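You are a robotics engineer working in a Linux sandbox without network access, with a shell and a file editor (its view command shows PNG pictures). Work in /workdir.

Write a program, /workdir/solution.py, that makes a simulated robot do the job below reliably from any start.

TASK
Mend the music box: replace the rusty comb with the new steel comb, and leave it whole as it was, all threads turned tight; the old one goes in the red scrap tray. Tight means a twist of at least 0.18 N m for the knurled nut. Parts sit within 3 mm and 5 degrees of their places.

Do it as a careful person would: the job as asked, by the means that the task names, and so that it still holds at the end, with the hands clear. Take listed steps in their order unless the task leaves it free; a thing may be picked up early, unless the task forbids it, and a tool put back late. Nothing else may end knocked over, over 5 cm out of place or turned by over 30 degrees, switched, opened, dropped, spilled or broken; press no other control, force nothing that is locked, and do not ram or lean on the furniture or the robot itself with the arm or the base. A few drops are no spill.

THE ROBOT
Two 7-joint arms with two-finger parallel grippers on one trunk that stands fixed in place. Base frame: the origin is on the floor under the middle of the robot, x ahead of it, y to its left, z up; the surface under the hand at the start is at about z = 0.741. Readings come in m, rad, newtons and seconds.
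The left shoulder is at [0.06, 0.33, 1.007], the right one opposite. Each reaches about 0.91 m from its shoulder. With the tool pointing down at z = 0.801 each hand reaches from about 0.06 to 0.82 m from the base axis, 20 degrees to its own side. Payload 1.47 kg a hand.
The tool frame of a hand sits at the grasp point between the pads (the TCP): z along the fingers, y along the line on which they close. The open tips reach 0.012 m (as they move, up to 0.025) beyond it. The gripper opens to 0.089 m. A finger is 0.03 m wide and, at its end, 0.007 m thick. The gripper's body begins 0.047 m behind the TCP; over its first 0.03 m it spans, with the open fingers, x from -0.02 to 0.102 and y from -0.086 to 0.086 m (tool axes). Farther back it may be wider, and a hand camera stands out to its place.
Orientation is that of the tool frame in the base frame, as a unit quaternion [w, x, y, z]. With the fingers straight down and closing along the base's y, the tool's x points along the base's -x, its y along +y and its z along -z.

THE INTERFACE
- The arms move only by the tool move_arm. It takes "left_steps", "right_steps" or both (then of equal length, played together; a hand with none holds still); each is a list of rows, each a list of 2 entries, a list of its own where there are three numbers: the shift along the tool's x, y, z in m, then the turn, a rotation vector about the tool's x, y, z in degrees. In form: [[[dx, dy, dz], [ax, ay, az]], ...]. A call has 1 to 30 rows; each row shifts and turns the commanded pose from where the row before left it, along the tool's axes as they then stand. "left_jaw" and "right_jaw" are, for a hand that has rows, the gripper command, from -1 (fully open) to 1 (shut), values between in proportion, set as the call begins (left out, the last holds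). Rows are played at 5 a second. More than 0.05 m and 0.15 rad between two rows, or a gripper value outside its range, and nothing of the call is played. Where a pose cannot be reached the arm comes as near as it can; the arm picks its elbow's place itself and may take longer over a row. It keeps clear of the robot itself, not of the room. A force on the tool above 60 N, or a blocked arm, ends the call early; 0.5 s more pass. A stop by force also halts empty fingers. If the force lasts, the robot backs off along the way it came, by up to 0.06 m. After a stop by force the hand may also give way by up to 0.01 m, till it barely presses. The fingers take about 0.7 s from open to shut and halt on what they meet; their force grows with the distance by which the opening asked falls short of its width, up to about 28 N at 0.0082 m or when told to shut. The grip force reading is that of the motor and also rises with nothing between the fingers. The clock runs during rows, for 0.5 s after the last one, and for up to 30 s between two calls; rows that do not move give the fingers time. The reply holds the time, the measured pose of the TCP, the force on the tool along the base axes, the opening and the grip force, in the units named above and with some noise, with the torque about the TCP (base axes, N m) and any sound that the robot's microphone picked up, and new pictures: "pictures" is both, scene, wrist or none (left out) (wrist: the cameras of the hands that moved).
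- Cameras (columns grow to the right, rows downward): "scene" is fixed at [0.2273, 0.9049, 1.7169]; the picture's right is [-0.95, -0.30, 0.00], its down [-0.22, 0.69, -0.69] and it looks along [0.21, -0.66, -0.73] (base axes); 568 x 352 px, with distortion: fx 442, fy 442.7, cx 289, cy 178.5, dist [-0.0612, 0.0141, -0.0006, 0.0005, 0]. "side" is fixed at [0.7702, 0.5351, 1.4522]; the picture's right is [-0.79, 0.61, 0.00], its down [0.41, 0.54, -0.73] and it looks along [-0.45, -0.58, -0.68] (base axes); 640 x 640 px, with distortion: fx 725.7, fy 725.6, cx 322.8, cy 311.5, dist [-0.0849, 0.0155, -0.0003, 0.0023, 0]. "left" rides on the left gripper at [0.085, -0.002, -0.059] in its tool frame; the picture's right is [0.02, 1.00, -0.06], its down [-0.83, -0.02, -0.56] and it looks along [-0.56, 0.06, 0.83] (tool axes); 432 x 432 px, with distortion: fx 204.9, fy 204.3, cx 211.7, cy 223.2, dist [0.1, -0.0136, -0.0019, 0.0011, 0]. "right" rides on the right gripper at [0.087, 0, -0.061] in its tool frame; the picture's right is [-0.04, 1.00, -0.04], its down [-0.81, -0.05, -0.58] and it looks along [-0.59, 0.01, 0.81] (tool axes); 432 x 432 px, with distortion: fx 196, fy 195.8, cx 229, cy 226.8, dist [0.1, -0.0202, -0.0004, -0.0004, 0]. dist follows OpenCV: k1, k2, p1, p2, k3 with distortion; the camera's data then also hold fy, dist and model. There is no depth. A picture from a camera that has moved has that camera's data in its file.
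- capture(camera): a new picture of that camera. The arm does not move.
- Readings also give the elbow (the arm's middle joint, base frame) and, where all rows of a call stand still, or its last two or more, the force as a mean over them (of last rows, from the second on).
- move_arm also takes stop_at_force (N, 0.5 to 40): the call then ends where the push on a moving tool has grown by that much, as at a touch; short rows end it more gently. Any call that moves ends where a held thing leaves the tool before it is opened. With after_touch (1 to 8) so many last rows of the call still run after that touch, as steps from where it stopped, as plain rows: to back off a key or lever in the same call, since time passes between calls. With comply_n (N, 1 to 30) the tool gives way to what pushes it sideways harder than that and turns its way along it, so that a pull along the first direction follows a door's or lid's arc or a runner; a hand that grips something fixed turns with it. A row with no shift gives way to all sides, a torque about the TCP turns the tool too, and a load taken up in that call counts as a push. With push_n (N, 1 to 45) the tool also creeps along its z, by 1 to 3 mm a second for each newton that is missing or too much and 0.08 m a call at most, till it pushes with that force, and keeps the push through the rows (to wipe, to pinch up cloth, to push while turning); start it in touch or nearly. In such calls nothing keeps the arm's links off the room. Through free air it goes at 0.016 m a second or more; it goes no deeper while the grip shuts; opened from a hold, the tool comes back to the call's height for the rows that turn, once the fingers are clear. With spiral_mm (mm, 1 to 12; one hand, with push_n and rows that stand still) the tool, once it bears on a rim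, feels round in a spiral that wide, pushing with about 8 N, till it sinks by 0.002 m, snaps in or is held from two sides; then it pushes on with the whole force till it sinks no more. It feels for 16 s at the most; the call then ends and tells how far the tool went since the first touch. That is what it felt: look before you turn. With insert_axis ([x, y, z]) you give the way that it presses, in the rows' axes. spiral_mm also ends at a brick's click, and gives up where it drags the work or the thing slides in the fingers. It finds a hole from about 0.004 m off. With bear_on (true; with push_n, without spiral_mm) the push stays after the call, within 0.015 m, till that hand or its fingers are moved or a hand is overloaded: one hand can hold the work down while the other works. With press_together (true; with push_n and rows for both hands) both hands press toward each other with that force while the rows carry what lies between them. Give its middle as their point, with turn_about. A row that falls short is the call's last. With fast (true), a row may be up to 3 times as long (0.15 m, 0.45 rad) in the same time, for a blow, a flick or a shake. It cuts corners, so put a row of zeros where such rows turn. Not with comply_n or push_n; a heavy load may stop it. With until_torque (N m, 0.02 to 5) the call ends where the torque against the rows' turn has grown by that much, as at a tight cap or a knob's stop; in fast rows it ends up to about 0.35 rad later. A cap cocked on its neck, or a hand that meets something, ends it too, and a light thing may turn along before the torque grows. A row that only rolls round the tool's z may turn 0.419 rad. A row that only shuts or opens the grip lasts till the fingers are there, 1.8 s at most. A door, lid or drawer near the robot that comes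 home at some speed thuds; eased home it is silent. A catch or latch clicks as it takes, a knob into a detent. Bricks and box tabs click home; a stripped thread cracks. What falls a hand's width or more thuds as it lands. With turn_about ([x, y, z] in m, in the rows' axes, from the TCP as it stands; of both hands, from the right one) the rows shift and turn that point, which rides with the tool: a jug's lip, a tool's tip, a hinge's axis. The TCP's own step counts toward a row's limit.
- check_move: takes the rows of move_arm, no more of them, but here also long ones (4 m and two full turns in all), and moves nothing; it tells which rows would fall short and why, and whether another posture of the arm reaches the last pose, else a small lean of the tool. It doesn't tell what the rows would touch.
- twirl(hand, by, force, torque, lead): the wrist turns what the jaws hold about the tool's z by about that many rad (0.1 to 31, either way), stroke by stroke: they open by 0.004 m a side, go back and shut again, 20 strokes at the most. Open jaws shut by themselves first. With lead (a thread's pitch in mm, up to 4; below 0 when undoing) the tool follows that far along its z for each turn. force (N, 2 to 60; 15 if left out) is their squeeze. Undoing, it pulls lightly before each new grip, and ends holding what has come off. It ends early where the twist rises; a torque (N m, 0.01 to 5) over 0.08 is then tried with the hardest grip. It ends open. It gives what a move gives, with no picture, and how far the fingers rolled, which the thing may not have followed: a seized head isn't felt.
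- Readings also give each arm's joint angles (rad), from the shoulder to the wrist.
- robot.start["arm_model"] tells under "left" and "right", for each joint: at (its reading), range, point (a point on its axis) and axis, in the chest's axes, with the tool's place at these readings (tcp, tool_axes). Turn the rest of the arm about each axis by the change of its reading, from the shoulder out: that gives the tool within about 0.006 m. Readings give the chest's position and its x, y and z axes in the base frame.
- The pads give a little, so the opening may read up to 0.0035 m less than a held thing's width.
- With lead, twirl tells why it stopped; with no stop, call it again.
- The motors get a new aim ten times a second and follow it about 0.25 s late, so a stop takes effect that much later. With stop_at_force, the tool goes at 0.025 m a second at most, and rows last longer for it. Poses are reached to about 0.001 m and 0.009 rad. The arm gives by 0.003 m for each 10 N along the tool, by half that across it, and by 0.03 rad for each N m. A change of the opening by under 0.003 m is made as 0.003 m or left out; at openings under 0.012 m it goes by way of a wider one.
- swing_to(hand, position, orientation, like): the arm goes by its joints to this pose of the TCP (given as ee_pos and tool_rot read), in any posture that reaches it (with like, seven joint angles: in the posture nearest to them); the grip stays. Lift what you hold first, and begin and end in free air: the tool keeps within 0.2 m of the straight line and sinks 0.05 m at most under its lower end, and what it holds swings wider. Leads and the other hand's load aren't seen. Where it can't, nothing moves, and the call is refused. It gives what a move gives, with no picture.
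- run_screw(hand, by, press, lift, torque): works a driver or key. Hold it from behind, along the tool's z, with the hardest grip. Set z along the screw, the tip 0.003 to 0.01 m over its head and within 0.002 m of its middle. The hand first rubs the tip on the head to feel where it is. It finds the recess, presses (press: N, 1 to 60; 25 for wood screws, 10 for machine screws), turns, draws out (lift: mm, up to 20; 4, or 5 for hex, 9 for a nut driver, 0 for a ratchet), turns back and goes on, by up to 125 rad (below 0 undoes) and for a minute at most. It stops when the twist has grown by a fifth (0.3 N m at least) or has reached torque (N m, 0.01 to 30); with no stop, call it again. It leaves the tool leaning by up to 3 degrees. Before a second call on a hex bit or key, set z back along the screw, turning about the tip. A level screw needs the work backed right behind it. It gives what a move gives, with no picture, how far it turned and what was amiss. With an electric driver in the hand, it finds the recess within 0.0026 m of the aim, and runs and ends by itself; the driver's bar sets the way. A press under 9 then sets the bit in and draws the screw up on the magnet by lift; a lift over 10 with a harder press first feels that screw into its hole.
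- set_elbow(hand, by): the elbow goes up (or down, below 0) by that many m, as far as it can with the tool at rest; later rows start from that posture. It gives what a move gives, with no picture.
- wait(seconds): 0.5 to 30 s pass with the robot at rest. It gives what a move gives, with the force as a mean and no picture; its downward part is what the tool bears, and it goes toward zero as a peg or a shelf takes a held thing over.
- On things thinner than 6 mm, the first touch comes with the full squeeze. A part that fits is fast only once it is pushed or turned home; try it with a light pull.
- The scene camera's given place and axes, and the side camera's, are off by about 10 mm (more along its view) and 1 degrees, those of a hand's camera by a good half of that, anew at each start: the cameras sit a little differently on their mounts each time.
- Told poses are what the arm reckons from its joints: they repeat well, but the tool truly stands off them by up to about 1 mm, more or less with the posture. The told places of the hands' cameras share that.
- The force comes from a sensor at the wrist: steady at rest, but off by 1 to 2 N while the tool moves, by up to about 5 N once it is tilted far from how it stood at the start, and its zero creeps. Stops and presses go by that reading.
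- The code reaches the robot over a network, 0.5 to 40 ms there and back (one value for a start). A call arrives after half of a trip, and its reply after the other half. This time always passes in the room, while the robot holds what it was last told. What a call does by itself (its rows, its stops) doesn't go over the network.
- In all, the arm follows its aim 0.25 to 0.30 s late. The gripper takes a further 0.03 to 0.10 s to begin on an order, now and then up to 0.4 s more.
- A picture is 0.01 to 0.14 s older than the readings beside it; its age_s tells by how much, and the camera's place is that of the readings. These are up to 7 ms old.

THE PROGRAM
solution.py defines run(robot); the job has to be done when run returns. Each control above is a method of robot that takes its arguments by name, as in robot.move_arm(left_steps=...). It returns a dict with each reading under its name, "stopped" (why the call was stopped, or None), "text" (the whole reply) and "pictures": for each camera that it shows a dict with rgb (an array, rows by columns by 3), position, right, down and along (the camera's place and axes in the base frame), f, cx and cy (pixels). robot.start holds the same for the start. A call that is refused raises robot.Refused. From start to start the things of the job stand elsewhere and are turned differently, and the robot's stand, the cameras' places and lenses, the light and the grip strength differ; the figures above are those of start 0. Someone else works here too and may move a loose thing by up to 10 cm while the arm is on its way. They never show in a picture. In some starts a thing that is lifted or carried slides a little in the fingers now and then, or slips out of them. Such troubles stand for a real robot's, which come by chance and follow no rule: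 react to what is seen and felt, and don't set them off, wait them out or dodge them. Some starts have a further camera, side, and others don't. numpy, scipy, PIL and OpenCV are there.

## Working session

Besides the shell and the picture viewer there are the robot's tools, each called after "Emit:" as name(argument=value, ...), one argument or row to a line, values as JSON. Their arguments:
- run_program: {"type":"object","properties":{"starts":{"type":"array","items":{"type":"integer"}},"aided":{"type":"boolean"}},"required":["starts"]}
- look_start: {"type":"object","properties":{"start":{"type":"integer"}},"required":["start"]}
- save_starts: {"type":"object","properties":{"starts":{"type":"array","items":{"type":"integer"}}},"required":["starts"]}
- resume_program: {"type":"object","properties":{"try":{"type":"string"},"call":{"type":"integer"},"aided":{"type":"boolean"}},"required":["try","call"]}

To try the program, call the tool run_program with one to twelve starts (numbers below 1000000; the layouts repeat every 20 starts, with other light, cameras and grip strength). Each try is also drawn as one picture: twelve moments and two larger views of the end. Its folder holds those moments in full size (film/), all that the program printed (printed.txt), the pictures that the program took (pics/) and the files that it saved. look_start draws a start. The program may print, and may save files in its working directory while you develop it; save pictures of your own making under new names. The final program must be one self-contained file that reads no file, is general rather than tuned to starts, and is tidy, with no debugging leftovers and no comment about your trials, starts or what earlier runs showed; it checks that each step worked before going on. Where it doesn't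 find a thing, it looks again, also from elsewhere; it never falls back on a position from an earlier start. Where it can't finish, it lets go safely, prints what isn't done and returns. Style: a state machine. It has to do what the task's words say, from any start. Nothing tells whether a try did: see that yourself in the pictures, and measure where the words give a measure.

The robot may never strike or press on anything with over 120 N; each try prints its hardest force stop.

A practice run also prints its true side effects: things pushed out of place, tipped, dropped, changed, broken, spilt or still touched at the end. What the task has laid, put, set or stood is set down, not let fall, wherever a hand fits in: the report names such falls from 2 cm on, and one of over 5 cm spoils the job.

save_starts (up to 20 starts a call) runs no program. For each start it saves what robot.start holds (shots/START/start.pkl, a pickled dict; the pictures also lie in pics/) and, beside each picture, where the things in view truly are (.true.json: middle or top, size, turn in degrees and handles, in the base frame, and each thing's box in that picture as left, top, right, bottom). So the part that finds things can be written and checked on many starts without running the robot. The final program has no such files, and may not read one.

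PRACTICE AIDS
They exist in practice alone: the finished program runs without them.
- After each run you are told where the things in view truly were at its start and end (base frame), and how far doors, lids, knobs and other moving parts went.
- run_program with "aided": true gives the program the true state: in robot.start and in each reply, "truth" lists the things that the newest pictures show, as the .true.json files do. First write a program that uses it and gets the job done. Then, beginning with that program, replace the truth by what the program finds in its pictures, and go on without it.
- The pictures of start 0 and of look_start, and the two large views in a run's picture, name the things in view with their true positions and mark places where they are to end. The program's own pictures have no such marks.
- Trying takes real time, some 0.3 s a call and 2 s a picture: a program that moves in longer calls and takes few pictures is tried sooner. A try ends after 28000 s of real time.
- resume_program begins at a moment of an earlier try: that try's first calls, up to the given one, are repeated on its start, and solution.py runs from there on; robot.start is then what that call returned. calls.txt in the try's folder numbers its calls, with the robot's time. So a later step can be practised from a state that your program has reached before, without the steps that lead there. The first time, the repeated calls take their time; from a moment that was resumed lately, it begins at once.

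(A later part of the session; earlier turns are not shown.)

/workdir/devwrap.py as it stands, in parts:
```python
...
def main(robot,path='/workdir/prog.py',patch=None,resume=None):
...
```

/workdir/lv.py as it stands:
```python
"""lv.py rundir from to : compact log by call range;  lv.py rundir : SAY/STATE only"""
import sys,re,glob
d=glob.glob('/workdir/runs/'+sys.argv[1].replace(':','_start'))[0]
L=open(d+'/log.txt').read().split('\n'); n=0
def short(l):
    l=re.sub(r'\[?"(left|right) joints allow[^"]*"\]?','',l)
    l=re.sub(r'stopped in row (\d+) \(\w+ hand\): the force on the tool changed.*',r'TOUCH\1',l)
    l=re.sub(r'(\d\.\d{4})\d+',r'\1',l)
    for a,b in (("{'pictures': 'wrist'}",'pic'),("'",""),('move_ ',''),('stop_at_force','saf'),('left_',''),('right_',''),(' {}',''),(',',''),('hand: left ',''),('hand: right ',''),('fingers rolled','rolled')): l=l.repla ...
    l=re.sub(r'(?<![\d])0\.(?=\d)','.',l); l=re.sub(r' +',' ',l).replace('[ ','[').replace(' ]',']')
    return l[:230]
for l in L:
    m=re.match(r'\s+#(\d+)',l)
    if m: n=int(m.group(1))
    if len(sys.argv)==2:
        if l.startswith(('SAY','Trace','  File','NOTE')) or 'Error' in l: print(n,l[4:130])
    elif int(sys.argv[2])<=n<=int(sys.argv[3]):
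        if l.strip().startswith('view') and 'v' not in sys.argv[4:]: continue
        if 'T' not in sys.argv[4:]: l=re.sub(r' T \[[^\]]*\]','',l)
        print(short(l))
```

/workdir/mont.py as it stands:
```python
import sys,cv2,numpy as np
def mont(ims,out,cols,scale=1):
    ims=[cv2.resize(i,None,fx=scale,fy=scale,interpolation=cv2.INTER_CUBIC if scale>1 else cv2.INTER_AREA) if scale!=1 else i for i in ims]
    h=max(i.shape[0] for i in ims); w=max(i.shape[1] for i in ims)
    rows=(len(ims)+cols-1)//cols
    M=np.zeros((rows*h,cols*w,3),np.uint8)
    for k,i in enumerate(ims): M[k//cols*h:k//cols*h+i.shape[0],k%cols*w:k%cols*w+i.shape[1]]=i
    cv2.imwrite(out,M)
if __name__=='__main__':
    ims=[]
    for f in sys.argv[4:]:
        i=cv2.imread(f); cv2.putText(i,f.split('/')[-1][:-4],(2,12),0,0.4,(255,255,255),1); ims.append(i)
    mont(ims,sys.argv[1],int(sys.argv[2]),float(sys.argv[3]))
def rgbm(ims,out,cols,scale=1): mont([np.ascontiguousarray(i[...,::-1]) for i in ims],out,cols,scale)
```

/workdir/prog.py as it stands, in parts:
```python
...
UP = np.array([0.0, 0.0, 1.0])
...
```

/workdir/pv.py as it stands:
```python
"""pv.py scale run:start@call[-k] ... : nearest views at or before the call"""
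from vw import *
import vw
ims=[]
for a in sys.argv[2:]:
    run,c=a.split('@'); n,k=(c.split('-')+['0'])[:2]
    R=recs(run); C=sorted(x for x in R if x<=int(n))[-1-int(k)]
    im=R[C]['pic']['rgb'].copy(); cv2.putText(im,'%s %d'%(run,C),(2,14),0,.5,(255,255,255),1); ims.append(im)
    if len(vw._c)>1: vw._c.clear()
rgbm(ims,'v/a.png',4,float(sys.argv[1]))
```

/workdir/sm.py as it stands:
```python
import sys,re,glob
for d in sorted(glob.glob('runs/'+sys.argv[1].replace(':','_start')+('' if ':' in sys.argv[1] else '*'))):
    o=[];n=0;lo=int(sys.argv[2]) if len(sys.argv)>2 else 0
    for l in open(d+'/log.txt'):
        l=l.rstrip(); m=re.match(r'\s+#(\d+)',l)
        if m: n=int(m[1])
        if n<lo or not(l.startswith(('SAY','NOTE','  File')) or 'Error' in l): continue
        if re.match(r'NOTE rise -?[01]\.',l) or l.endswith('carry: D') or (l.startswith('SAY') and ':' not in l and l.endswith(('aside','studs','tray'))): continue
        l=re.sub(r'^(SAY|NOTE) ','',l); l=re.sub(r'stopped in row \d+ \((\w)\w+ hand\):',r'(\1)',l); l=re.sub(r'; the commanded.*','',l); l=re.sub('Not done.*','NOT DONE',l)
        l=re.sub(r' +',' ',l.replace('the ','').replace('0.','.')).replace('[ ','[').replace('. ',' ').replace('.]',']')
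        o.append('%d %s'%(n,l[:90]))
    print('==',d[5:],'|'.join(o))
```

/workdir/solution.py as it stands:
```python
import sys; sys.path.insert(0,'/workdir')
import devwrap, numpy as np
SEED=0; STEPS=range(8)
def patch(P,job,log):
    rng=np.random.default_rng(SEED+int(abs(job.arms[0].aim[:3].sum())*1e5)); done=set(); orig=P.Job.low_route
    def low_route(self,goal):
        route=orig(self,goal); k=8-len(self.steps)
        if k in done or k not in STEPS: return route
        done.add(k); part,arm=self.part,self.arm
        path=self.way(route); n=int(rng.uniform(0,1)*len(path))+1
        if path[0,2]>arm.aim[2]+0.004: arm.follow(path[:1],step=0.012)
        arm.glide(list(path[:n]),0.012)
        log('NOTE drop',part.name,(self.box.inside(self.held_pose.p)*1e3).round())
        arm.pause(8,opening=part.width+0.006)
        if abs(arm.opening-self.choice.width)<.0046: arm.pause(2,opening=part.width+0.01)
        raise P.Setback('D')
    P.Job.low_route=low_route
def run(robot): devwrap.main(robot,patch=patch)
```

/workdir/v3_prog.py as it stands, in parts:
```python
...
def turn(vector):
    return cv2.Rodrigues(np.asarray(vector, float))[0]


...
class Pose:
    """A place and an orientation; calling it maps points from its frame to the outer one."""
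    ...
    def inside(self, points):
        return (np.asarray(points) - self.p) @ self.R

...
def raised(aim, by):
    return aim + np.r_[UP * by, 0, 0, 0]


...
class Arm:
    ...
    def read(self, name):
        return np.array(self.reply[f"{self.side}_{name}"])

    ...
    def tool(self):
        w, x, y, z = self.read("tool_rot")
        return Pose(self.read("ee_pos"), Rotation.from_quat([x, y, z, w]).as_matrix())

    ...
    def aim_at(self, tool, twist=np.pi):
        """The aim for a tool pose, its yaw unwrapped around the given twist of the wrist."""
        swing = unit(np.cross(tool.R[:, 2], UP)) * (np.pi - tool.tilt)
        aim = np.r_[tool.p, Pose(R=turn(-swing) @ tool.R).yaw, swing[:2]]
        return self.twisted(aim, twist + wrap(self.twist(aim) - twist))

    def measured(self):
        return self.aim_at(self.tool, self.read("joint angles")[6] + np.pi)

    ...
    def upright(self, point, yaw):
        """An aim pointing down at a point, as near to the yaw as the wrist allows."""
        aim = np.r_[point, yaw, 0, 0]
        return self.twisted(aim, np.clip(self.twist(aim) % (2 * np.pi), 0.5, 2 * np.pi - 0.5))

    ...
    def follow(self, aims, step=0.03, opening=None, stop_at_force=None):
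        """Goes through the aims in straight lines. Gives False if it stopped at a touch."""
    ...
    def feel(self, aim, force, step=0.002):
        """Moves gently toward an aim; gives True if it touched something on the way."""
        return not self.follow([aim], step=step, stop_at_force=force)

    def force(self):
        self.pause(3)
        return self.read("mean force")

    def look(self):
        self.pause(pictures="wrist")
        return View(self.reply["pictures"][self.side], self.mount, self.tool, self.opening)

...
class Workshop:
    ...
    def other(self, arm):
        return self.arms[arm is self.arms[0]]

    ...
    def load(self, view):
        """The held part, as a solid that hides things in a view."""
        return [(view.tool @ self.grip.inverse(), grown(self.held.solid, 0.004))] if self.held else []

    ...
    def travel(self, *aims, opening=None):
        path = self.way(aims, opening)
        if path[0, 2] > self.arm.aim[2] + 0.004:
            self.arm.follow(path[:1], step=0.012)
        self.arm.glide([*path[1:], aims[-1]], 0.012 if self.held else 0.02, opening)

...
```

```bash
cd /workdir && python3 sm.py 028:152 | cut -c1-3500; echo; python3 sm.py 028:140 | cut -c1-2500; cat vw.py
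```

```text
== 028_start152 29 rise -6.4|68 drop left nut [-78 201 16]|84 hunt6 [-51 198 11] t90 c.64 e.12 off 4 t56|90 hunt12 [-53 202 10] t60 c.40 e.19 off 1 t56|135 drop right nut [-1 -36 102]|189 unscrew: arm fell short of its aim|252 drop clamp bar [6 282 15]|268 hunt6 [1 -1 59] t176 c.00 e.34 off 293 t0|274 hunt12 [1 -1 60] t176 c.00 e.30 off 293 t0|280 hunt6 [58 281 3] t0 c.95 e.38 off 1 t0|339 drop rusty comb [-1 -95 101]|360 hunt6 [14 -195 5] t0 c.32 e.20 off 2 t0|366 hunt12 [36 -137 49] t49 c-.04 e.14 off 76 t0|372 hunt12 [13 -195 4] t0 c.13 e.30 off 2 t0|387 scrap: rusty comb found no level place|395 scrap: rusty comb found no level place|403 scrap: rusty comb found no level place|415 scrap: rusty comb isn't in tray|447 locate: rusty comb isn't where it was|488 grasp: fingers met something on way to rusty comb|527 grasp: fingers met something on way to rusty comb|566 grasp: fingers met something on way to rusty comb|605 grasp: fingers met something on way to rusty comb|644 grasp: fingers met something on way to rusty comb|683 grasp: fingers met something on way to rusty comb|724 grasp: fingers met something on way to rusty comb|764 grasp: fingers met something on way to rusty comb|803 grasp: fingers met something on way to rusty comb|803 NOT DONE

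== 028_start140 28 rise -6.3|65 drop left nut [ 141 51]|81 hunt6 [32 189 9] t180 c.51 e.15 off 2 t180|87 hunt12 [33 190 7] t180 c.39 e.19 off 1 t180|114 hand_over|178 drop right nut [67 234 15]|194 hunt6 [74 234 7] t0 c.45 e.18 off 1 t0|200 hunt12 [75 235 7] t0 c.56 e.19 off 1 t0|220 drop clamp bar [19 247 3]|236 hunt6 [11 245 3] t0 c.50 e.34 off 2 t0|242 hunt12 [12 244 3] t180 c.35 e.39 off 1 t0|296 lift: (r) held thing left tool|316 hunt6 [8 1 44] t0 c-.07 e.34 off 34 t0|322 hunt12 [8 1 43] t0 c-.03 e.34 off 34 t0|328 hunt12 [7 1 47] t11 c-.04 e.35 off 36 t0|330 hunt1 [-10 -1 93] t66 c-.03 e.49 off 72 t0|332 hunt1 [41 16 74] t90 c.00 e.48 off 34 t0|334 hunt1 [14 5 77] t29 c.00 e.42 off 44 t0|336 hunt1 [-26 215 8] t0 c.28 e.66 off 227 t0|342 hunt1 [113 -186 44] t49 c.00 e.46 off 201 t0|344 hunt1 [125 -169 133] t67 c.09 e.37 off 210 t0|350 hunt1 [-31 352 102] t121 c-.00 e.29 off 363 t0|355 hunt1 [-5 -301 41] t67 c.00 e.45 off 307 t0|355 search_table: rusty comb isn't in sight|375 hunt6 [7 1 46] t6 c-.07 e.38 off 35 t0|381 hunt12 [8 1 43] t0 c-.03 e.33 off 34 t0|387 hunt12 [42 2 42] t6 c.00 e.36 off 2 t0|389 hunt1 [7 2 49] t25 c.00 e.50 off 36 t0|391 hunt1 [-23 28 85] t103 c.00 e.48 off 82 t0|393 hunt1 [-43 48 71] t89 c.00 e.52 off 101 t0|395 hunt1 [-17 217 57] t66 c.07 e.49 off 224 t0|401 hunt1 [1 -283 50] t71 c-.05 e.42 off 288 t0|403 hunt1 [146 -180 78] t27 c-.00 e.37 off 213 t0|409 hunt1 [-29 359 102] t121 c-.00 e.27 off 369 t0|414 hunt1 [-12 -310 60] t70 c-.01 e.49 off 317 t0|414 search_table: rusty comb isn't in sight|434 hunt6 [42 2 43] t3 c.00 e.37 off 1 t0|440 hunt12 [8 1 43] t0 c-.03 e.32 off 34 t0|447 hunt12 [8 1 44] t0 c-.04 e.34 off 34 t0|454 hunt1 [-38 15 61] t85 c.00 e.53 off 83 t0|456 hunt1 [-14 -17 93] t81 c.00 e.46 off 77 t0|458 hunt1 [-51 -9 77] t85 c.00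 e.52 off 100 t0|460 hunt1 [-26 213 10] t0 c.27 e.67 off 225 t0|465 hunt1 [114 -191 47] t127 c.00 e.47 off 205 t0|467 hunt1 [56 -172 103] t92 c.02 e.31 off 184 t0|473 hunt1 [-28 345 111] t121 c-.00 e.30 off 357 t0|478 hunt1 [-96 -290 38] t86 c.00 e.44 off 322 t0|478 search_table: rusty comb isn't in sight|478 NOT DONE
import pickle,glob,sys,numpy as np,cv2
from prog import *
from mont import rgbm
from devwrap import load_all
np.set_printoptions(precision=4,suppress=True,linewidth=200)
_c={}
def recs(run):
    if run not in _c: _c[run]={d['call']:d for d in load_all(glob.glob('/workdir/runs/'+run.replace(':','_start'))[0]+'/views.pkl')}
    return _c[run]
def mk(d): 
    v=View(d['pic'],d['mount'].copy(),Pose(d['p'],d['R']),d['w']); return v
def get(run,call): return mk(recs(run)[call])
def draw(v,pts,col=(0,255,0),k=2,im=None):
    if im is None: im=cv2.resize(v.image.astype(np.uint8),None,fx=k,fy=k,interpolation=cv2.INTER_CUBIC)
    uv=v.project(pts) if pts.shape[-1]==3 else pts
    for u in uv.reshape(-1,2): cv2.circle(im,(int((u[0]+.5)*k),int((u[1]+.5)*k)),1,col,-1)
    return im
if __name__=='__main__':
    ims=[]
    for a in sys.argv[1:]:
        if ':' in a: run=a; continue
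        a=str(min(recs(run),key=lambda c:abs(c-int(a)))); im=recs(run)[int(a)]['pic']['rgb'].copy(); cv2.putText(im,run+' '+a,(2,14),0,.5,(255,255,255),1); ims.append(im)
    rgbm(ims,'v/a.png',min(3,len(ims)),1)
```

```bash
cd /workdir && python3 lv.py 028:152 318 420 | grep -v "^ #.* n1 pic" | cut -c1-200 | grep -v "^ #3[45]" ; python3 pv.py .8 028:152@325 028:152@372 028:152@385 028:152@412 028:152@415 028:152@447 028:152@486 028:152@500
```

```text
 #319 1017.9 r n14 {jaw: -1.0} p [.5304 .1304 .939] F [.4 -.1 .0] w .0888 j [.5 .8 .4 -.3] 
 #321 1020.1 r n4 {jaw: -1.0} p [.5335 .122 .8841] F [.7 -.3 .2] w .0888 j [.5 .8 .4 -.3] 
 #323 1023.8 r n12 {jaw: -1.0} p [.5103 .1357 .8995] F [.5 -.3 .2] w .0888 j [.6 .7 .3 .7] 
 #325 1027.6 r n12 {jaw: -1.0} p [.5168 .1455 .9396] F [.6 -.2 -.2] w .0888 j [.7 .7 .1 1.7] 
 #327 1031.0 r n10 {jaw: -1.0} p [.5306 .1405 .9181] F [.6 -.4 .0] w .0888 j [.8 .8 -.1 2.5] 
 calib [.5399 .1412 .7391] -20.02 s 1.0214 e .84 h .00 [.0025 -.0003 .001 .0045 .0131 .0112 .0074]
 #329 1038.7 r n30 {jaw: -1.0} p [.561 -.0422 .9061] F [.7 .1 .4] w .0888 j [.2 .4 .4 -.6] 
 #330 1043.3 r n20 p [.5798 -.1586 .8982] F [.3 -.3 -.1] w .0888 j [-.3 .4 .7 -2.6] 
 fit [331] n128 h0 [.5481 -.1571 .7391] yaw 2.1 tilt .0 d [0. -0. 0.] e .84 h .00
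STATE locate call 331 t 1044.0 [([.556 .135 .799] -111.0 0)] grip [-.4 -12.2 26.6]
 #332 1050.5 r n27 {jaw: .2722} p [.5398 .1411 .8677] F [.2 -.5 .0] w .0324 j [.6 .8 .3 -.3] 
 fit [333] n170 h0 [.5401 .1412 .7391] yaw -20.1 tilt .0 d [.2 0. 0.] e .85 h .00
STATE grasp call 333 t 1051.3 [([.556 .135 .799] -111.0 0)] grip [-.4 -12.2 26.6]
 #334 1052.1 r n1 p [.5398 .1412 .8676] F [.2 -.6 .1] w .0324 j [.6 .8 .3 -.3] 
 #335 1055.1 r n12 {saf: 5} p [.54 .1407 .8229] F [.3 -.2 .1] w .0324 j [.6 .9 .3 -.3] 
 #336 1056.6 r n4 {jaw: 1.0} p [.5403 .1415 .8232] F [.3 -.38 .19] w .0183 j [.6 .9 .3 -.3] 
STATE lift call 336 t 1056.6 [([.556 .135 .799] -110.0 0)] grip [.3 .5 29.9]
 #337 1060.6 r n17 {saf: 12} p [.5394 .1409 .8729] F [.2 -.3 -2.2] w .0183 j [.6 .8 .3 -.3] 
STATE carry call 337 t 1060.6 [([.555 .135 .849] -110.0 0)] grip [.3 .5 29.9]
 fit [338] n89 h2 [.5391 .1419 .8418] yaw -19.2 tilt .0 d [-.4 1.5 -.7] e .79 h 1.00
 #339 1064.6 r n9 p [.5073 .0516 .8709] F [.5 .0 -2.1] w .0183 j [.4 .5 .4 -.5] 
NOTE drop rusty comb [-1. -95. 101.]
SAY carry: D
STATE recover call 340 t 1066.7 [([.484 -.047 .745] -86.0 0)] grip [1.2 -.8 30.6]
STATE search_box call 343 t 1070.7 [([.484 -.047 .745] -86.0 0)] grip [1.2 -.8 30.6]
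 calib [.5402 .1408 .7391] -20.29 s 1.0214 e .82 h .00 [.0026 -.0031 .0089 .0032 .0037 .0037 .0073]
NOTE hunt6 [14 -195 5] t0 c.32 e.20 off 2 t0
 #361 1121.2 l n19 {jaw: -1.0} p [.4782 -.0602 .8434] F [-.3 .5 .3] w .0888 j [.9 .5 -.2 1.8] 
 #363 1126.9 l n22 {jaw: -1.0} p [.4752 -.0361 .8836] F [-.5 .3 .1] w .0888 j [.6 .4 .1 -.1] 
 #365 1132.5 l n21 {jaw: -1.0} p [.5 -.0424 .8839] F [-.4 .4 .4] w .0888 j [.4 .5 .4 -2.] 
NOTE hunt12 [36 -137 49] t49 c-.04 e.14 off 76 t0
 #367 1144.7 l n10 {jaw: -1.0} p [.5357 .0565 .9462] F [-.5 .2 .0] w .0888 j [.2 .3 .3 -2.] 
 #369 1150.3 l n21 {jaw: -1.0} p [.5113 .0595 .9464] F [-.4 .5 .2] w .0888 j [.4 .2 .2 -.1] 
 #371 1155.9 l n21 {jaw: -1.0} p [.5182 .0353 .9465] F [-.6 .2 .2] w .0888 j [.6 .3 -0. 1.8] 
NOTE hunt12 [13 -195 4] t0 c.13 e.30 off 2 t0
STATE found call 372 t 1156.6 [([.484 -.047 .745] -86.0 0)] grip [1.2 -.8 30.6]
STATE locate call 372 t 1156.6 [([.484 -.047 .745] -86.0 0)] grip [1.2 -.8 30.6]
 #373 1171.6 l n29 {jaw: -1.0} p [.463 .0015 .8785] F [-.2 .2 .2] w .0888 j [.4 .3 .3 -.7] 
 #375 1174.2 l n6 {jaw: .2722} p [.4679 -.0486 .814] F [-.4 .4 .3] w .0324 j [.5 .5 .3 -.6] 
 fit [374 376] n89 h2 [.4668 -.0486 .7374] yaw 4.6 tilt .0 d [-1.3 -.3 -1.8] e .83 h 1.00
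STATE grasp call 376 t 1174.9 [([.484 -.047 .745] -86.0 0)] grip [1.2 -.8 30.6]
 #377 1175.8 l n1 p [.4668 -.0485 .8124] F [-.3 .1 .2] w .0324 j [.5 .5 .3 -.6] 
 #378 1178.8 l n12 {saf: 5} p [.4664 -.0489 .7666] F [-.4 .4 .3] w .0324 j [.5 .6 .3 -.6] 
 #379 1180.6 l n4 {jaw: 1.0} p [.4664 -.0489 .7667] F [-.46 .31 .6] w .0183 j [.5 .6 .3 -.6] 
 fit [380] n89 h2 [.4663 -.0491 .7378] yaw 4.7 tilt .0 d [-.6 -.4 .6] e .76 h 1.00
 fit [380] n89 h2 [.4663 -.0489 .7377] yaw 4.7 tilt .0 d [-.6 -.2 -.1] e .74 h 1.00
STATE lift call 380 t 1181.3 [([.483 -.047 .745] -86.0 0)] grip [.2 -0. 28.9]
 #381 1185.4 l n17 {saf: 12} p [.467 -.0492 .8177] F [-.4 .2 -2.1] w .0183 j [.5 .5 .3 -.6] 
STATE carry call 381 t 1185.4 [([.484 -.048 .796] -86.0 0)] grip [.2 -0. 28.9]
 fit [382] n89 h2 [.4665 -.0494 .7883] yaw 4.7 tilt .0 d [-.3 -.2 -.1] e .74 h 1.00
 fit [382] n89 h2 [.4665 -.0493 .7882] yaw 4.7 tilt .0 d [-.3 -.1 -.1] e .75 h 1.00
 #383 1191.2 l n18 p [.5371 -.1578 .8054] F [-.3 .2 -1.7] w .0183 j [.6 1. .3 -.6] 
STATE scrap call 383 t 1191.2 [([.554 -.157 .784] -88.0 0)] grip [.5 .1 29.1]
 fit [384] n128 h0 [.5487 -.1602 .7391] yaw 6.9 tilt .0 d [.6 -3.1 0.] e .56 h .00
 fit [385] n89 h2 [.5369 -.1591 .7769] yaw 1.9 tilt .0 d [.2 -1. .6] e .74 h 1.00
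 fit [385] n89 h2 [.5368 -.1586 .7765] yaw 1.9 tilt .0 d [.2 -.6 -.4] e .71 h 1.00
 #386 1196.3 l n30 {saf: 3} p [.5378 -.1576 .7875] F [-.3 .3 -1.2] w .0183 j [.6 1. .3 -.6] TOUCH15
 #387 1197.7 l n4 p [.5372 -.1584 .805] F [-.2 .1 -2.0] w .0183 j [.6 1. .3 -.6] 
SAY scrap: the rusty comb found no level place
STATE recover call 387 t 1197.7 [([.554 -.158 .783] -88.0 0)] grip [.3 .6 28.9]
 #388 1199.1 r n3 {jaw: .2359} p [.302 -.4211 1.038] F [.35 -.38 -.45] w .0339 j [-.2 -.8 -.1 -2.5] 
 #389 1200.1 l n2 p [.5373 -.1581 .8051] F [-.27 .25 -1.87] w .0183 j [.6 1. .3 -.6] 
STATE carry call 389 t 1200.1 [([.554 -.158 .784] -88.0 0)] grip [.3 .6 28.9]
 fit [390] n89 h2 [.537 -.1594 .7771] yaw 1.9 tilt .0 d [-.1 -.6 .9] e .75 h 1.00
 fit [390] n89 h2 [.537 -.1591 .7768] yaw 1.9 tilt .0 d [-.1 -.3 -.2] e .76 h 1.00
 #391 1203.2 l n6 p [.538 -.1568 .804] F [-.3 .2 -2.0] w .0183 j [.6 1. .3 -.6] 
STATE scrap call 391 t 1203.2 [([.555 -.156 .782] -88.0 1)] grip [.4 1. 28.3]
 fit [392] n128 h0 [.5482 -.1557 .7391] yaw 6.8 tilt .0 d [.1 1.4 0.] e .53 h .00
 fit [393] n89 h2 [.5378 -.1588 .7769] yaw 1.9 tilt .0 d [.1 -.9 .8] e .73 h 1.00
 fit [393] n89 h2 [.5377 -.1583 .7765] yaw 1.9 tilt .0 d [.1 -.4 -.4] e .75 h 1.00
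 #394 1208.2 l n30 {saf: 3} p [.5381 -.1568 .787] F [-.4 .3 -1.0] w .0183 j [.6 1. .3 -.6] TOUCH14
 #395 1209.6 l n4 p [.5381 -.1573 .8042] F [-.2 .1 -1.9] w .0183 j [.6 1. .3 -.6] 
SAY scrap: the rusty comb found no level place
STATE recover call 395 t 1209.6 [([.555 -.157 .782] -88.0 1)] grip [.3 1.4 27.9]
 #396 1211.0 r n3 {jaw: .0134} p [.302 -.4211 1.038] F [.19 -.29 -.51] w .0441 j [-.2 -.8 -.1 -2.5] 
 #397 1212.0 l n2 p [.5381 -.1571 .8043] F [-.26 .29 -1.88] w .0183 j [.6 1. .3 -.6] 
STATE carry call 397 t 1212.0 [([.555 -.157 .782] -88.0 1)] grip [.3 1.4 27.9]
 fit [398] n89 h2 [.538 -.159 .7767] yaw 1.9 tilt .0 d [.1 -.6 .3] e .71 h 1.00
 fit [398] n89 h2 [.538 -.1587 .7765] yaw 1.9 tilt .0 d [.1 -.3 -.2] e .71 h 1.00
 #399 1215.1 l n6 p [.5374 -.156 .8034] F [-.3 -.1 -1.5] w .0183 j [.6 .9 .3 -.6] 
STATE scrap call 399 t 1215.1 [([.554 -.155 .782] -88.0 1)] grip [.2 1.7 27.8]
 fit [400] n128 h0 [.5483 -.1573 .7391] yaw 6.7 tilt .0 d [.2 -.2 0.] e .55 h .00
 fit [401] n89 h2 [.5373 -.1582 .7765] yaw 1.8 tilt .0 d [-.3 -.4 .4] e .71 h 1.00
 fit [401] n89 h2 [.5373 -.158 .7763] yaw 1.8 tilt .0 d [-.3 -.2 -.1] e .72 h 1.00
 #402 1220.1 l n30 {saf: 3} p [.5374 -.1557 .7868] F [-.2 .3 -1.2] w .0183 j [.6 1. .3 -.6] TOUCH14
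 #403 1221.5 l n4 p [.5377 -.1565 .804] F [-.3 .3 -1.9] w .0183 j [.6 1. .3 -.6] 
SAY scrap: the rusty comb found no level place
STATE recover call 403 t 1221.5 [([.554 -.156 .782] -88.0 1)] grip [.4 1.9 27.6]
 #404 1222.9 r n3 {jaw: -.2157} p [.302 -.4211 1.038] F [.25 -.23 -.45] w .054 j [-.2 -.8 -.1 -2.5] 
 #405 1223.8 l n2 p [.5378 -.1564 .8036] F [-.29 .25 -1.91] w .0183 j [.6 1. .3 -.6] 
STATE carry call 405 t 1223.8 [([.555 -.156 .782] -88.0 1)] grip [.4 1.9 27.6]
 fit [406] n89 h2 [.5374 -.1585 .7763] yaw 1.8 tilt .0 d [-0. -.2 .2] e .70 h 1.00
 fit [406] n89 h2 [.5374 -.1584 .7762] yaw 1.8 tilt .0 d [-0. -.1 -.1] e .71 h 1.00
 #407 1226.9 l n6 p [.5381 -.1552 .8027] F [-.4 .2 -1.8] w .0183 j [.6 1. .3 -.6] 
STATE scrap call 407 t 1226.9 [([.555 -.155 .781] -88.0 2)] grip [.5 2. 27.4]
 fit [408] n128 h0 [.5486 -.1589 .7391] yaw 6.9 tilt .0 d [.5 -1.8 0.] e .56 h .00
 fit [409] n89 h2 [.5378 -.1586 .7768] yaw 2.3 tilt .2 d [.3 -.9 .9] e .70 h 1.00
 fit [409] n89 h2 [.5378 -.1581 .7764] yaw 2.3 tilt .2 d [.3 -.4 -.4] e .74 h 1.00
 #410 1232.0 l n30 {saf: 3} p [.5379 -.1553 .7867] F [-.3 .4 -1.1] w .0183 j [.6 1. .3 -.6] TOUCH15
 #411 1233.4 l n3 {jaw: .3621} p [.5379 -.1553 .7866] F [-.3 .26 .08] w .0279 j [.6 1. .3 -.6] 
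 #412 1235.4 l n7 p [.5379 -.1559 .8363] F [-.3 .5 .3] w .0279 j [.6 .9 .3 -.6] 
 fit [413] n89 h2 [.5375 -.1559 .7431] yaw 1.4 tilt .0 d [-.2 1.8 0.] e .55 h .50
 #414 1240.4 l n18 {jaw: -1.0} p [.5458 -.1272 .8993] F [-.3 .2 .1] w .0888 j [.4 .8 .6 -2.2] 
 fit [415] n132 h0 [.5499 -.1786 .7391] yaw 7.2 tilt .0 d [-0. .1 0.] e .76 h .00
 fit [415] n89 h2 [.5407 -.1569 .7431] yaw -2.1 tilt .0 d [3.2 -1. 0.] e .72 h 1.00
SAY scrap: the rusty comb isnt in the tray
STATE recover call 415 t 1241.1 [([.554 -.156 .758] -88.0 10)] grip [.2 2.4 26.9]
 #416 1242.7 r n3 {jaw: -.4382} p [.302 -.4211 1.038] F [.27 -.2 -.35] w .0639 j [-.2 -.8 -.1 -2.5] 
 #417 1243.7 l n2 p [.5458 -.1272 .8993] F [-.33 .24 .15] w .0888 j [.4 .8 .6 -2.2] 
 #418 1244.9 l n3 {jaw: -.9955} p [.5458 -.1272 .8993] F [-.32 .25 .14] w .0888 j [.4 .8 .6 -2.2] 
 #419 1246.8 l n7 p [.5459 -.1268 .9489] F [-.5 .3 .1] w .0888 j [.5 .8 .6 -2.2] 
 #420 1248.8 l n7 p [.546 -.1261 .9994] F [-.5 .4 .4] w .0888 j [.5 .9 .5 -2.2] 
```

View /workdir/v/a.png

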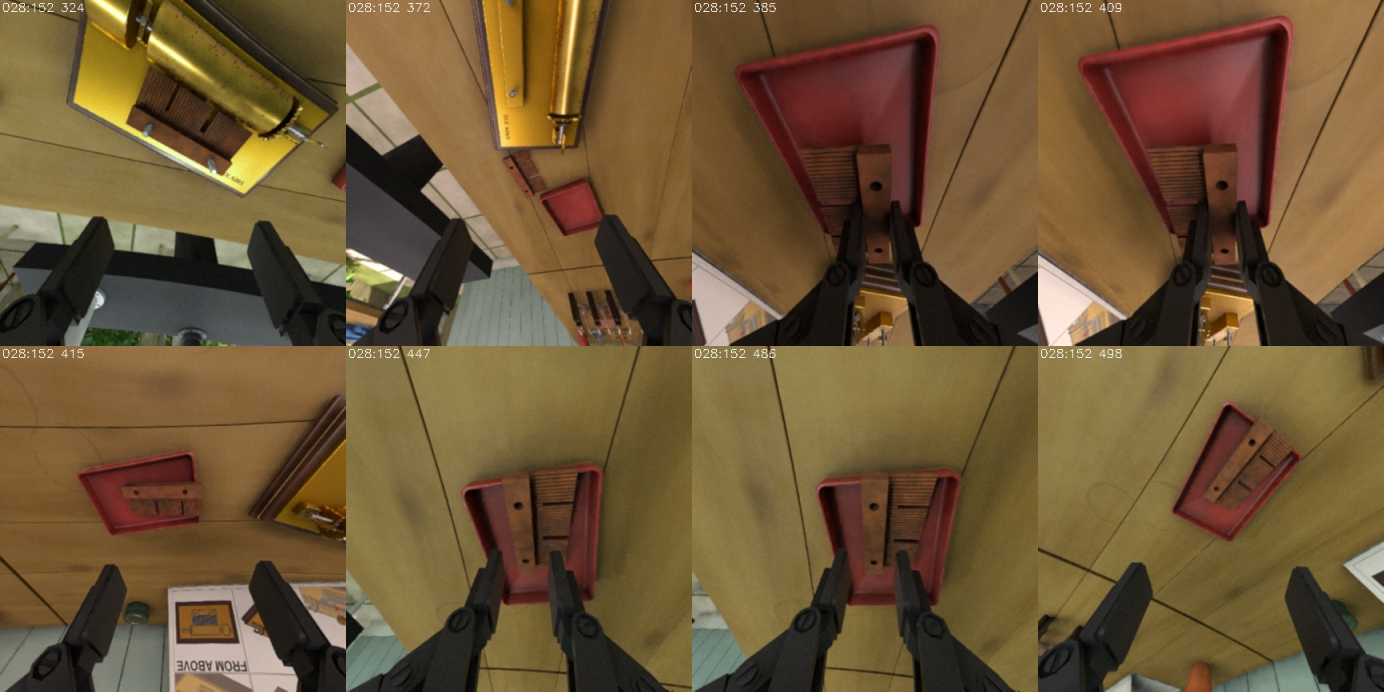

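```bash
cd /workdir && python3 lv.py 028:140 292 299 | cut -c1-220; python3 sm.py 027:121 | cut -c1-900; python3 pv.py .8 028:140@316-5 028:140@316-4 028:140@316-3 028:140@316-2 028:140@316-1 028:140@316 028:140@322-1 028:140@322
```

```text
 #292 955.5 r n1 pic p [.4035 .0434 .874] F [-.39 -.11 .49] w .0328 j [.6 .2 .2 -1.] 
 fit [292] n170 h0 [.4037 .0438 .7418] yaw 16.7 tilt .0 d [-.1 .5 0.] e .71 h .00
STATE grasp call 292 t 955.5 [([.421 .048 .803] -74.0 0)] grip [-.1 -.3 28.9]
 #293 956.4 r n1 p [.4036 .0437 .8727] F [-.1 -.1 .5] w .0328 j [.6 .2 .2 -1.] 
 #294 959.3 r n12 {saf: 5} p [.4043 .0428 .8286] F [-.4 .2 .7] w .0328 j [.6 .3 .2 -1.] 
 #295 961.1 r n4 {jaw: 1.0} p [.4041 .0429 .8289] F [-.51 -.14 .98] w .0191 j [.6 .3 .2 -1.] 
STATE lift call 295 t 961.1 [([.421 .048 .803] -73.0 0)] grip [.2 -.5 30.8]
 #296 965.1 r n18 {saf: 12} p [.4039 .0434 .8812] F [-.3 -.2 .4] w .0 j [.6 .2 .2 -1.] stopped in row 18 (right hand): the held thing left the tool; the commanded pose is now the measured one 
SAY lift: stopped in row 18 (right hand): the held thing left the tool; the commanded pose is now the measured one
STATE recover call 296 t 965.1 [([.444 .057 .785] -72.0 0)] grip [.2 -.5 30.8]
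 #297 966.3 l n3 {jaw: -1.0} p [.3008 .4194 1.0417] F [-.08 .67 .67] w .0889 j [-.1 -.8 -.2 -2.4] 
 #298 967.3 r n2 p [.4039 .0434 .8812] F [-.24 -.16 .36] w .0 j [.6 .2 .2 -1.] 
 #299 969.2 r n7 p [.4032 .0427 .9308] F [-.3 .1 .1] w .0 j [.6 .2 .2 -1.] 
STATE search_box call 299 t 969.2 [([.444 .057 .785] -72.0 0)] grip [.2 -.5 30.8]
== 027_start121 28 rise 12.5|61 drop left nut [4 -3]|77 hunt6 [8 -30 98] t0 c-.01 e.15 off 1 t0|83 hunt12 [8 -30 97] t0 c-.01 e.13 off 1 t0|144 drop right nut [-41 -4]|160 hunt6 [-90 64 7] t180 c.46 e.21 off 2 t180|166 hunt12 [-90 64 8] t180 c.41 e.23 off 1 t180|193 hand_over|243 drop clamp bar [-17 -69]|259 hunt6 [-96 -109 3] t180 c.71 e.36 off 3 t0|265 hunt12 [-95 -108 4] t180 c.66 e.38 off 1 t0|313 drop rusty comb [-5 -6]|334 hunt6 [11 -2 43] t5 c-.02 e.45 off 33 t0|340 hunt12 [11 -2 42] t0 c-.01 e.39 off 33 t0|346 hunt12 [10 -2 43] t5 c-.01 e.44 off 33 t0|346 push|346 rusty comb can't be reached|346 NOT DONE
```

View /workdir/v/a.png

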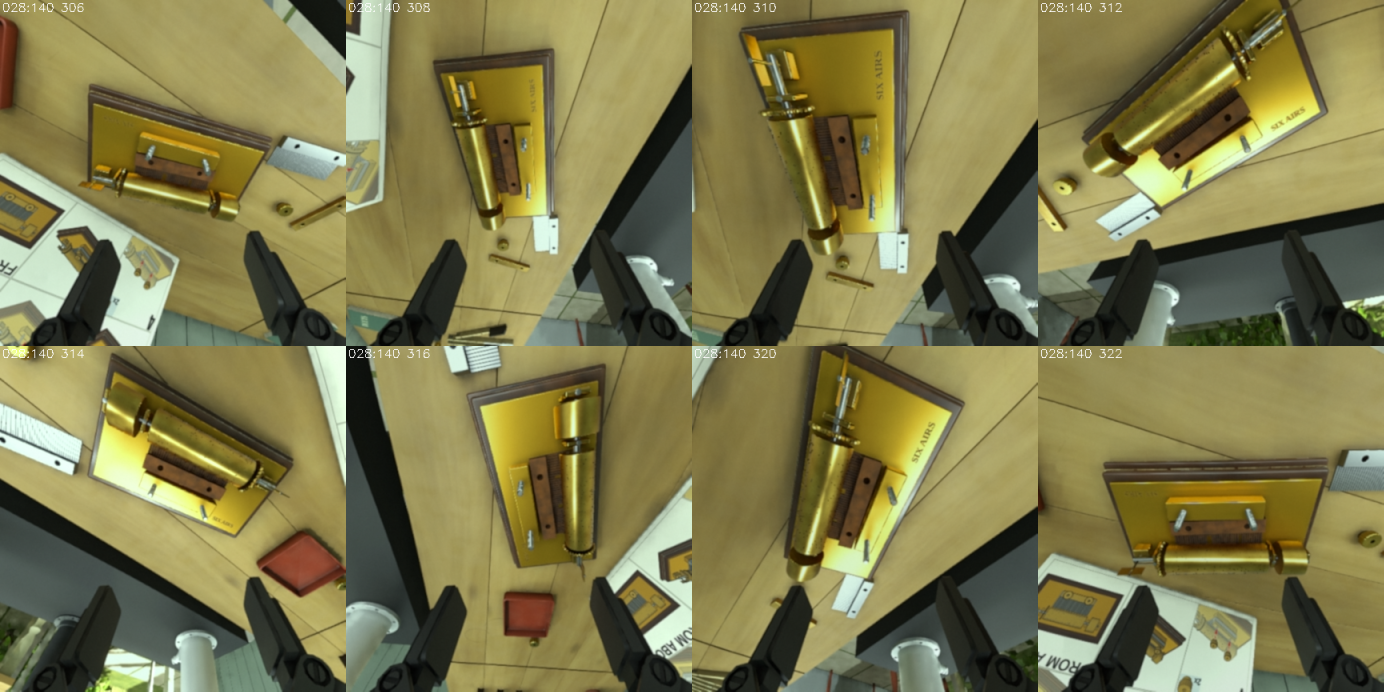

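```bash
cd /workdir && for f in runs/*/log.txt; do awk -v f=$f '/^STATE/{st=$2} /^SAY/ && !/:/{step=$0} /held thing left/ && /#/ {match($0,/n[0-9]+/); n=substr($0,RSTART,RLENGTH); match($0,/in row [0-9]+/); r=substr($0,RSTART,RLENGTH); match($0,/p \[[^]]*\]/); print substr(f,6,13), $1, st, substr(step,5), n, r, substr($0,RSTART,RLENGTH)}' $f; done; cat runs/028_start140/printed.txt | tail -5; ls runs/028_start140
```

```text
011_start22/l #192 carry steel comb onto the studs n23 in row 23 p [0.5365, -0.0441, 0.874]
011_start23/l #42 carry left nut aside n4 in row 4 p [0.3549, 0.035, 0.7885]
011_start23/l #102 carry clamp bar aside n24 in row 7 p [0.4103, 0.0731, 0.8556]
011_start25/l #144 carry steel comb onto the studs n30 in row 9 p [0.4542, 0.1419, 0.8092]
012_start17/l #150 carry left nut aside n30 in row 19 p [0.5172, 0.1983, 0.8195]
012_start4/lo #103 lift left nut aside n12 in row 10 p [0.3681, 0.0373, 0.8585]
012_start5/lo #150 carry left nut aside n30 in row 5 p [0.4421, 0.1963, 0.7931]
016_start23/l #121 carry clamp bar aside n25 in row 6 p [0.4501, 0.0949, 0.8742]
016_start4/lo #258 carry clamp bar onto the studs n29 in row 4 p [0.3185, 0.2123, 0.8058]
016_start4/lo #289 lift clamp bar onto the studs n5 in row 5 p [0.3151, 0.2239, 0.7785]
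025_start102/ #197 carry rusty comb into the tray n30 in row 30 p [0.5772, -0.3008, 0.7916]
025_start103/ #208 carry rusty comb into the tray n30 in row 24 p [0.4228, -0.1724, 0.8175]
025_start103/ #257 carry rusty comb into the tray n23 in row 12 p [0.4319, -0.3738, 0.8069]
025_start103/ #464 carry right nut onto the studs n30 in row 21 p [0.4476, 0.1524, 0.8181]
027_start128/ #160 carry left nut aside n30 in row 13 p [0.3527, -0.1162, 0.7993]
028_start140/ #296 lift rusty comb into the tray n18 in row 18 p [0.4039, 0.0434, 0.8812]
028_start141/ #416 lift right nut aside n18 in row 14 p [0.3211, -0.0298, 0.869]
028_start143/ #600 lift clamp bar onto the studs n6 in row 5 p [0.445, 0.3197, 0.7833]
028_start145/ #698 carry clamp bar onto the studs n18 in row 4 p [0.3838, -0.1236, 0.8072]
rusty comb into the tray, steel comb onto the studs, clamp b
__pycache__
calls.txt
film
film.png
log.txt
pics
printed.txt
prog_used.py
saves.pkl
solution.py
views.pkl
```

```bash
cd /workdir && cat > gap_test.py <<'E'
import sys; sys.path.insert(0,'/workdir')
import devwrap, numpy as np
def patch(P,job,log):
    arm=job.arm; s=job.scale; box=job.box
    def truth(tag):
        arm.look(); t=devwrap.TRUTH['rusty comb'][0]; b=devwrap.TRUTH['music box'][0]
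        print(tag,(box.inside(t['centre'])*1e3).round(1),round(t['yaw']+90-np.degrees(box.yaw),1),t['tilt'],'box',b['centre'],b['yaw'],'tool',(box.inside(arm.tool.p)*1e3).round(1),(arm.force()@box.R).round(1))
    def at(x,y,z): return arm.upright(box((x,y,z+P.FINGER_TIP)),box.yaw+arm.sign*np.pi/2)
    print('scale',s)
    for way in (1,-1):
        job.travel(at(.027,-way*.098,.12),opening=0); truth('above')
        print(arm.feel(at(.027,-way*.098,.039),4,.004)); truth('down')
        print(arm.feel(at(.027,way*.0,.039),7,.003)); truth('pushed')
        a=arm.aim.copy(); a[:3]-=box.R[:,1]*way*.004
        arm.follow([a,P.raised(a,.09)],.01)
    return 'done'
def run(robot): devwrap.main(robot,patch=patch,resume=('028_start140',299))
E
cp gap_test.py solution.py; grep -o "'name': '[^']*'" -r runs/028_start140/log.txt | sort | uniq | head; python3 -c "
import json;print([t['name'] for t in json.load(open('shots/0/pics/000_scene.true.json'))['things']])" 2>&1 | tail -1; ls shots/0 shots/0/pics
```

```text
['cylinder music box', 'steel comb', 'brass clamp bar', 'knurled nut', 'knurled nut', 'rusty comb', 'red scrap tray', 'red scrap tray', 'leaflet']
shots/0:
pics
start.pkl

shots/0/pics:
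000_left.json
000_left.png
000_left.true.json
000_right.json
000_right.png
000_right.true.json
000_scene.json
000_scene.png
000_scene.true.json
000_side.json
000_side.png
000_side.true.json
```

```bash
cd /workdir && sed -i "s/TRUTH\['music box'\]/TRUTH['cylinder music box']/" gap_test.py && cp gap_test.py solution.py
```

```text
(no output)
```

Emit:
resume_program(
  try="028_start140",
  call=299,
  aided=true,
)

```text
start 140: the program ran to its end; ended at 1010 s after 21 calls; force stops 0; side effects: none; picture: runs/029_start140/film.png
truly, at the start (base frame, m): cylinder music box middle [0.435, 0.052, 0.787], turned -74.0 degrees; steel comb middle [0.318, 0.243, 0.747], turned -75.0 degrees; brass clamp bar middle [0.405, 0.044, 0.815], turned -74.0 degrees; knurled nut middle [0.395, 0.078, 0.829], turned 66.0 degrees; knurled nut middle [0.415, 0.009, 0.83], turned -101.0 degrees; rusty comb middle [0.421, 0.048, 0.803], turned -74.0 degrees; red scrap tray top [0.442, -0.266, 0.745], turned -87.0 degrees; red scrap tray middle [0.442, -0.266, 0.751], turned -87.0 degrees; leaflet middle [0.713, -0.015, 0.87], turned -103.0 degrees
truly, at the end (base frame, m): cylinder music box middle [0.435, 0.052, 0.787], turned -74.0 degrees; steel comb middle [0.318, 0.243, 0.747], turned -74.0 degrees; brass clamp bar middle [0.385, 0.364, 0.746], turned -15.0 degrees; knurled nut middle [0.476, -0.385, 0.749], turned -168.0 degrees; knurled nut middle [0.411, 0.29, 0.749], turned -79.0 degrees; rusty comb middle [0.447, 0.048, 0.785], turned -72.0 degrees; red scrap tray top [0.442, -0.266, 0.745], turned -87.0 degrees; leaflet middle [0.713, -0.015, 0.87], turned -103.0 degrees; red scrap tray middle [0.442, -0.266, 0.751], turned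 -87.0 degrees
scale 1.062401764524114
above [42.5  1.5 43.2] 1.2 0 box [0.435, 0.052, 0.787] -74.0 tool [ 27.7 -98.2 144.5] [-0.3  0.2  0.4]
False
down [42.5  1.5 43.2] 1.2 0 box [0.435, 0.052, 0.787] -74.0 tool [ 28.  -98.5  63.2] [-0.4  0.1  0.5]
True
pushed [42.6  8.8 43.2] -0.8 0 box [0.435, 0.052, 0.787] -74.0 tool [ 27.4 -65.1  63. ] [-0.5  0.   0.2]
above [42.6  8.8 43.2] -0.8 0 box [0.435, 0.052, 0.787] -74.0 tool [ 28.   98.1 143.9] [-0.3 -0.1  0.6]
False
down [42.6  8.8 43.2] -0.8 0 box [0.435, 0.052, 0.787] -74.0 tool [27.8 97.9 63.8] [-0.5 -0.1  0.6]
True
pushed [42.7 -8.  43.2] 1.2 0 box [0.435, 0.052, 0.787] -74.0 tool [27.5 64.7 64. ] [-0.6  0.6  0.4]
```

```bash
cd /workdir && cat > gap_test.py <<'E'
import sys; sys.path.insert(0,'/workdir')
import devwrap, numpy as np
def patch(P,job,log):
    s=job.scale; box=job.box; UP=P.UP
    def truth(tag):
        t=devwrap.TRUTH['rusty comb'][0]; b=devwrap.TRUTH['cylinder music box'][0]
        print(tag,(box.inside(t['centre'])*1e3).round(),round(t['yaw']+90-np.degrees(box.yaw)),t['tilt'],'box',b['centre'][:2],b['yaw'],*[((box.inside(a.tool.p)*1e3).round().tolist(),(a.read('contact_force')@box.R).round(1).tolist()) for a in job.arms])
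    def at(arm,x,y,z):
        return arm.aim_at(box@P.Pose((x,y*arm.sign,z),P.turn([-.3*arm.sign,0,0])@P.turn(UP*np.pi)@P.DOWN)@P.Pose(-UP*P.FINGER_TIP))
    def both(shift,n,tag,**o):
        shift=box.R@shift
        rows={a.side+'_steps':[[(a.tool.R.T@shift/n).tolist(),[0,0,0]]]*n for a in job.arms}
        r=job.arm.robot.move_arm(**rows,push_n=10,press_together=True,pictures='wrist',**o)
        for a in job.arms: a.reply=r; a.aim=a.measured()
        truth(tag); print(r['stopped'] or '',[l for l in r['text'].split('\n') if not l.startswith(('left','right','chest','t:','stopped','truth','pict'))] or '')
    for arm in (job.arm,job.other(job.arm)):
        job.arm=arm
        job.travel(at(arm,.022,.085,.13),opening=0)
        print(arm.feel(at(arm,.022,.072,.0405),4,.004))
    both(np.zeros(3),8,'press')
    both(np.array([-.004,0,0]),2,'back')
    for k in range(4): both(UP*.016,6,'up')
    both(np.array([.15,0,0.01]),15,'over')
    both(np.array([0,0,-.03]),8,'down',stop_at_force=3)
    return 'done'
def run(robot): devwrap.main(robot,patch=patch,resume=('028_start140',299))
E
cp gap_test.py solution.py
```

```text
(no output)
```

Emit:
resume_program(
  try="028_start140",
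  call=299,
  aided=true,
)

```text
start 140: the program ran to its end; ended at 1007 s after 13 calls; force stops 0; side effects: none; picture: runs/030_start140/film.png
truly, at the start (base frame, m): cylinder music box middle [0.435, 0.052, 0.787], turned -74.0 degrees; steel comb middle [0.318, 0.243, 0.747], turned -75.0 degrees; brass clamp bar middle [0.405, 0.044, 0.815], turned -74.0 degrees; knurled nut middle [0.395, 0.078, 0.829], turned 66.0 degrees; knurled nut middle [0.415, 0.009, 0.83], turned -101.0 degrees; rusty comb middle [0.421, 0.048, 0.803], turned -74.0 degrees; red scrap tray top [0.442, -0.266, 0.745], turned -87.0 degrees; red scrap tray middle [0.442, -0.266, 0.751], turned -87.0 degrees; leaflet middle [0.713, -0.015, 0.87], turned -103.0 degrees
truly, at the end (base frame, m): cylinder music box middle [0.435, 0.052, 0.787], turned -74.0 degrees; steel comb middle [0.318, 0.243, 0.747], turned -74.0 degrees; brass clamp bar middle [0.385, 0.364, 0.746], turned -15.0 degrees; knurled nut middle [0.476, -0.385, 0.749], turned -168.0 degrees; knurled nut middle [0.411, 0.29, 0.749], turned -79.0 degrees; rusty comb middle [0.448, 0.057, 0.785], turned -74.0 degrees; red scrap tray top [0.442, -0.266, 0.745], turned -87.0 degrees; leaflet middle [0.713, -0.015, 0.87], turned -103.0 degrees; red scrap tray middle [0.442, -0.266, 0.751], turned -87.0 degrees
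False
False
press [43. -1. 43.] 0 0 box [0.435, 0.052] -74.0 ([23.0, 70.0, 64.0], [-0.8, 11.0, 4.6]) ([23.0, -70.0, 64.0], [-1.4, -8.7, 1.6])
 
back [41. -1. 43.] 0 0 box [0.435, 0.052] -74.0 ([21.0, 69.0, 64.0], [3.5, 8.7, 1.3]) ([20.0, -71.0, 64.0], [0.4, -9.3, 1.7])
 
up [40. -1. 50.] -1 12 box [0.435, 0.052] -74.0 ([19.0, 69.0, 77.0], [0.6, 9.1, -1.4]) ([19.0, -70.0, 77.0], [0.9, -8.7, -3.0])
 
up [37.  0. 59.] -1 28 box [0.435, 0.052] -74.0 ([18.0, 69.0, 93.0], [0.2, 10.4, -1.5]) ([18.0, -70.0, 94.0], [-1.3, -10.2, -1.7])
 
up [32. -1. 70.] -1 41 box [0.435, 0.052] -74.0 ([18.0, 69.0, 110.0], [-0.3, 10.0, -1.5]) ([18.0, -70.0, 110.0], [-1.0, -9.1, -1.9])
 
up [32. -1. 86.] -1 45 box [0.435, 0.052] -74.0 ([18.0, 69.0, 127.0], [0.2, 10.2, -1.2]) ([19.0, -71.0, 127.0], [-1.1, -9.8, -1.3])
 
over [46.  0. 43.] -1 0 box [0.435, 0.052] -74.0 ([171.0, 38.0, 139.0], [0.3, 6.4, 0.1]) ([170.0, -37.0, 140.0], [-0.9, -5.8, 1.2])
 
down [46.  0. 43.] -1 0 box [0.435, 0.052] -74.0 ([172.0, 37.0, 135.0], [0.2, 0.3, 0.1]) ([171.0, -37.0, 135.0], [-0.3, -0.4, 0.3])
stopped in row 3 (right hand): the force on the tool changed by as much as was asked (hand on the other arm); the commanded pose now lies on the row's line, as far along as the tool got
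```

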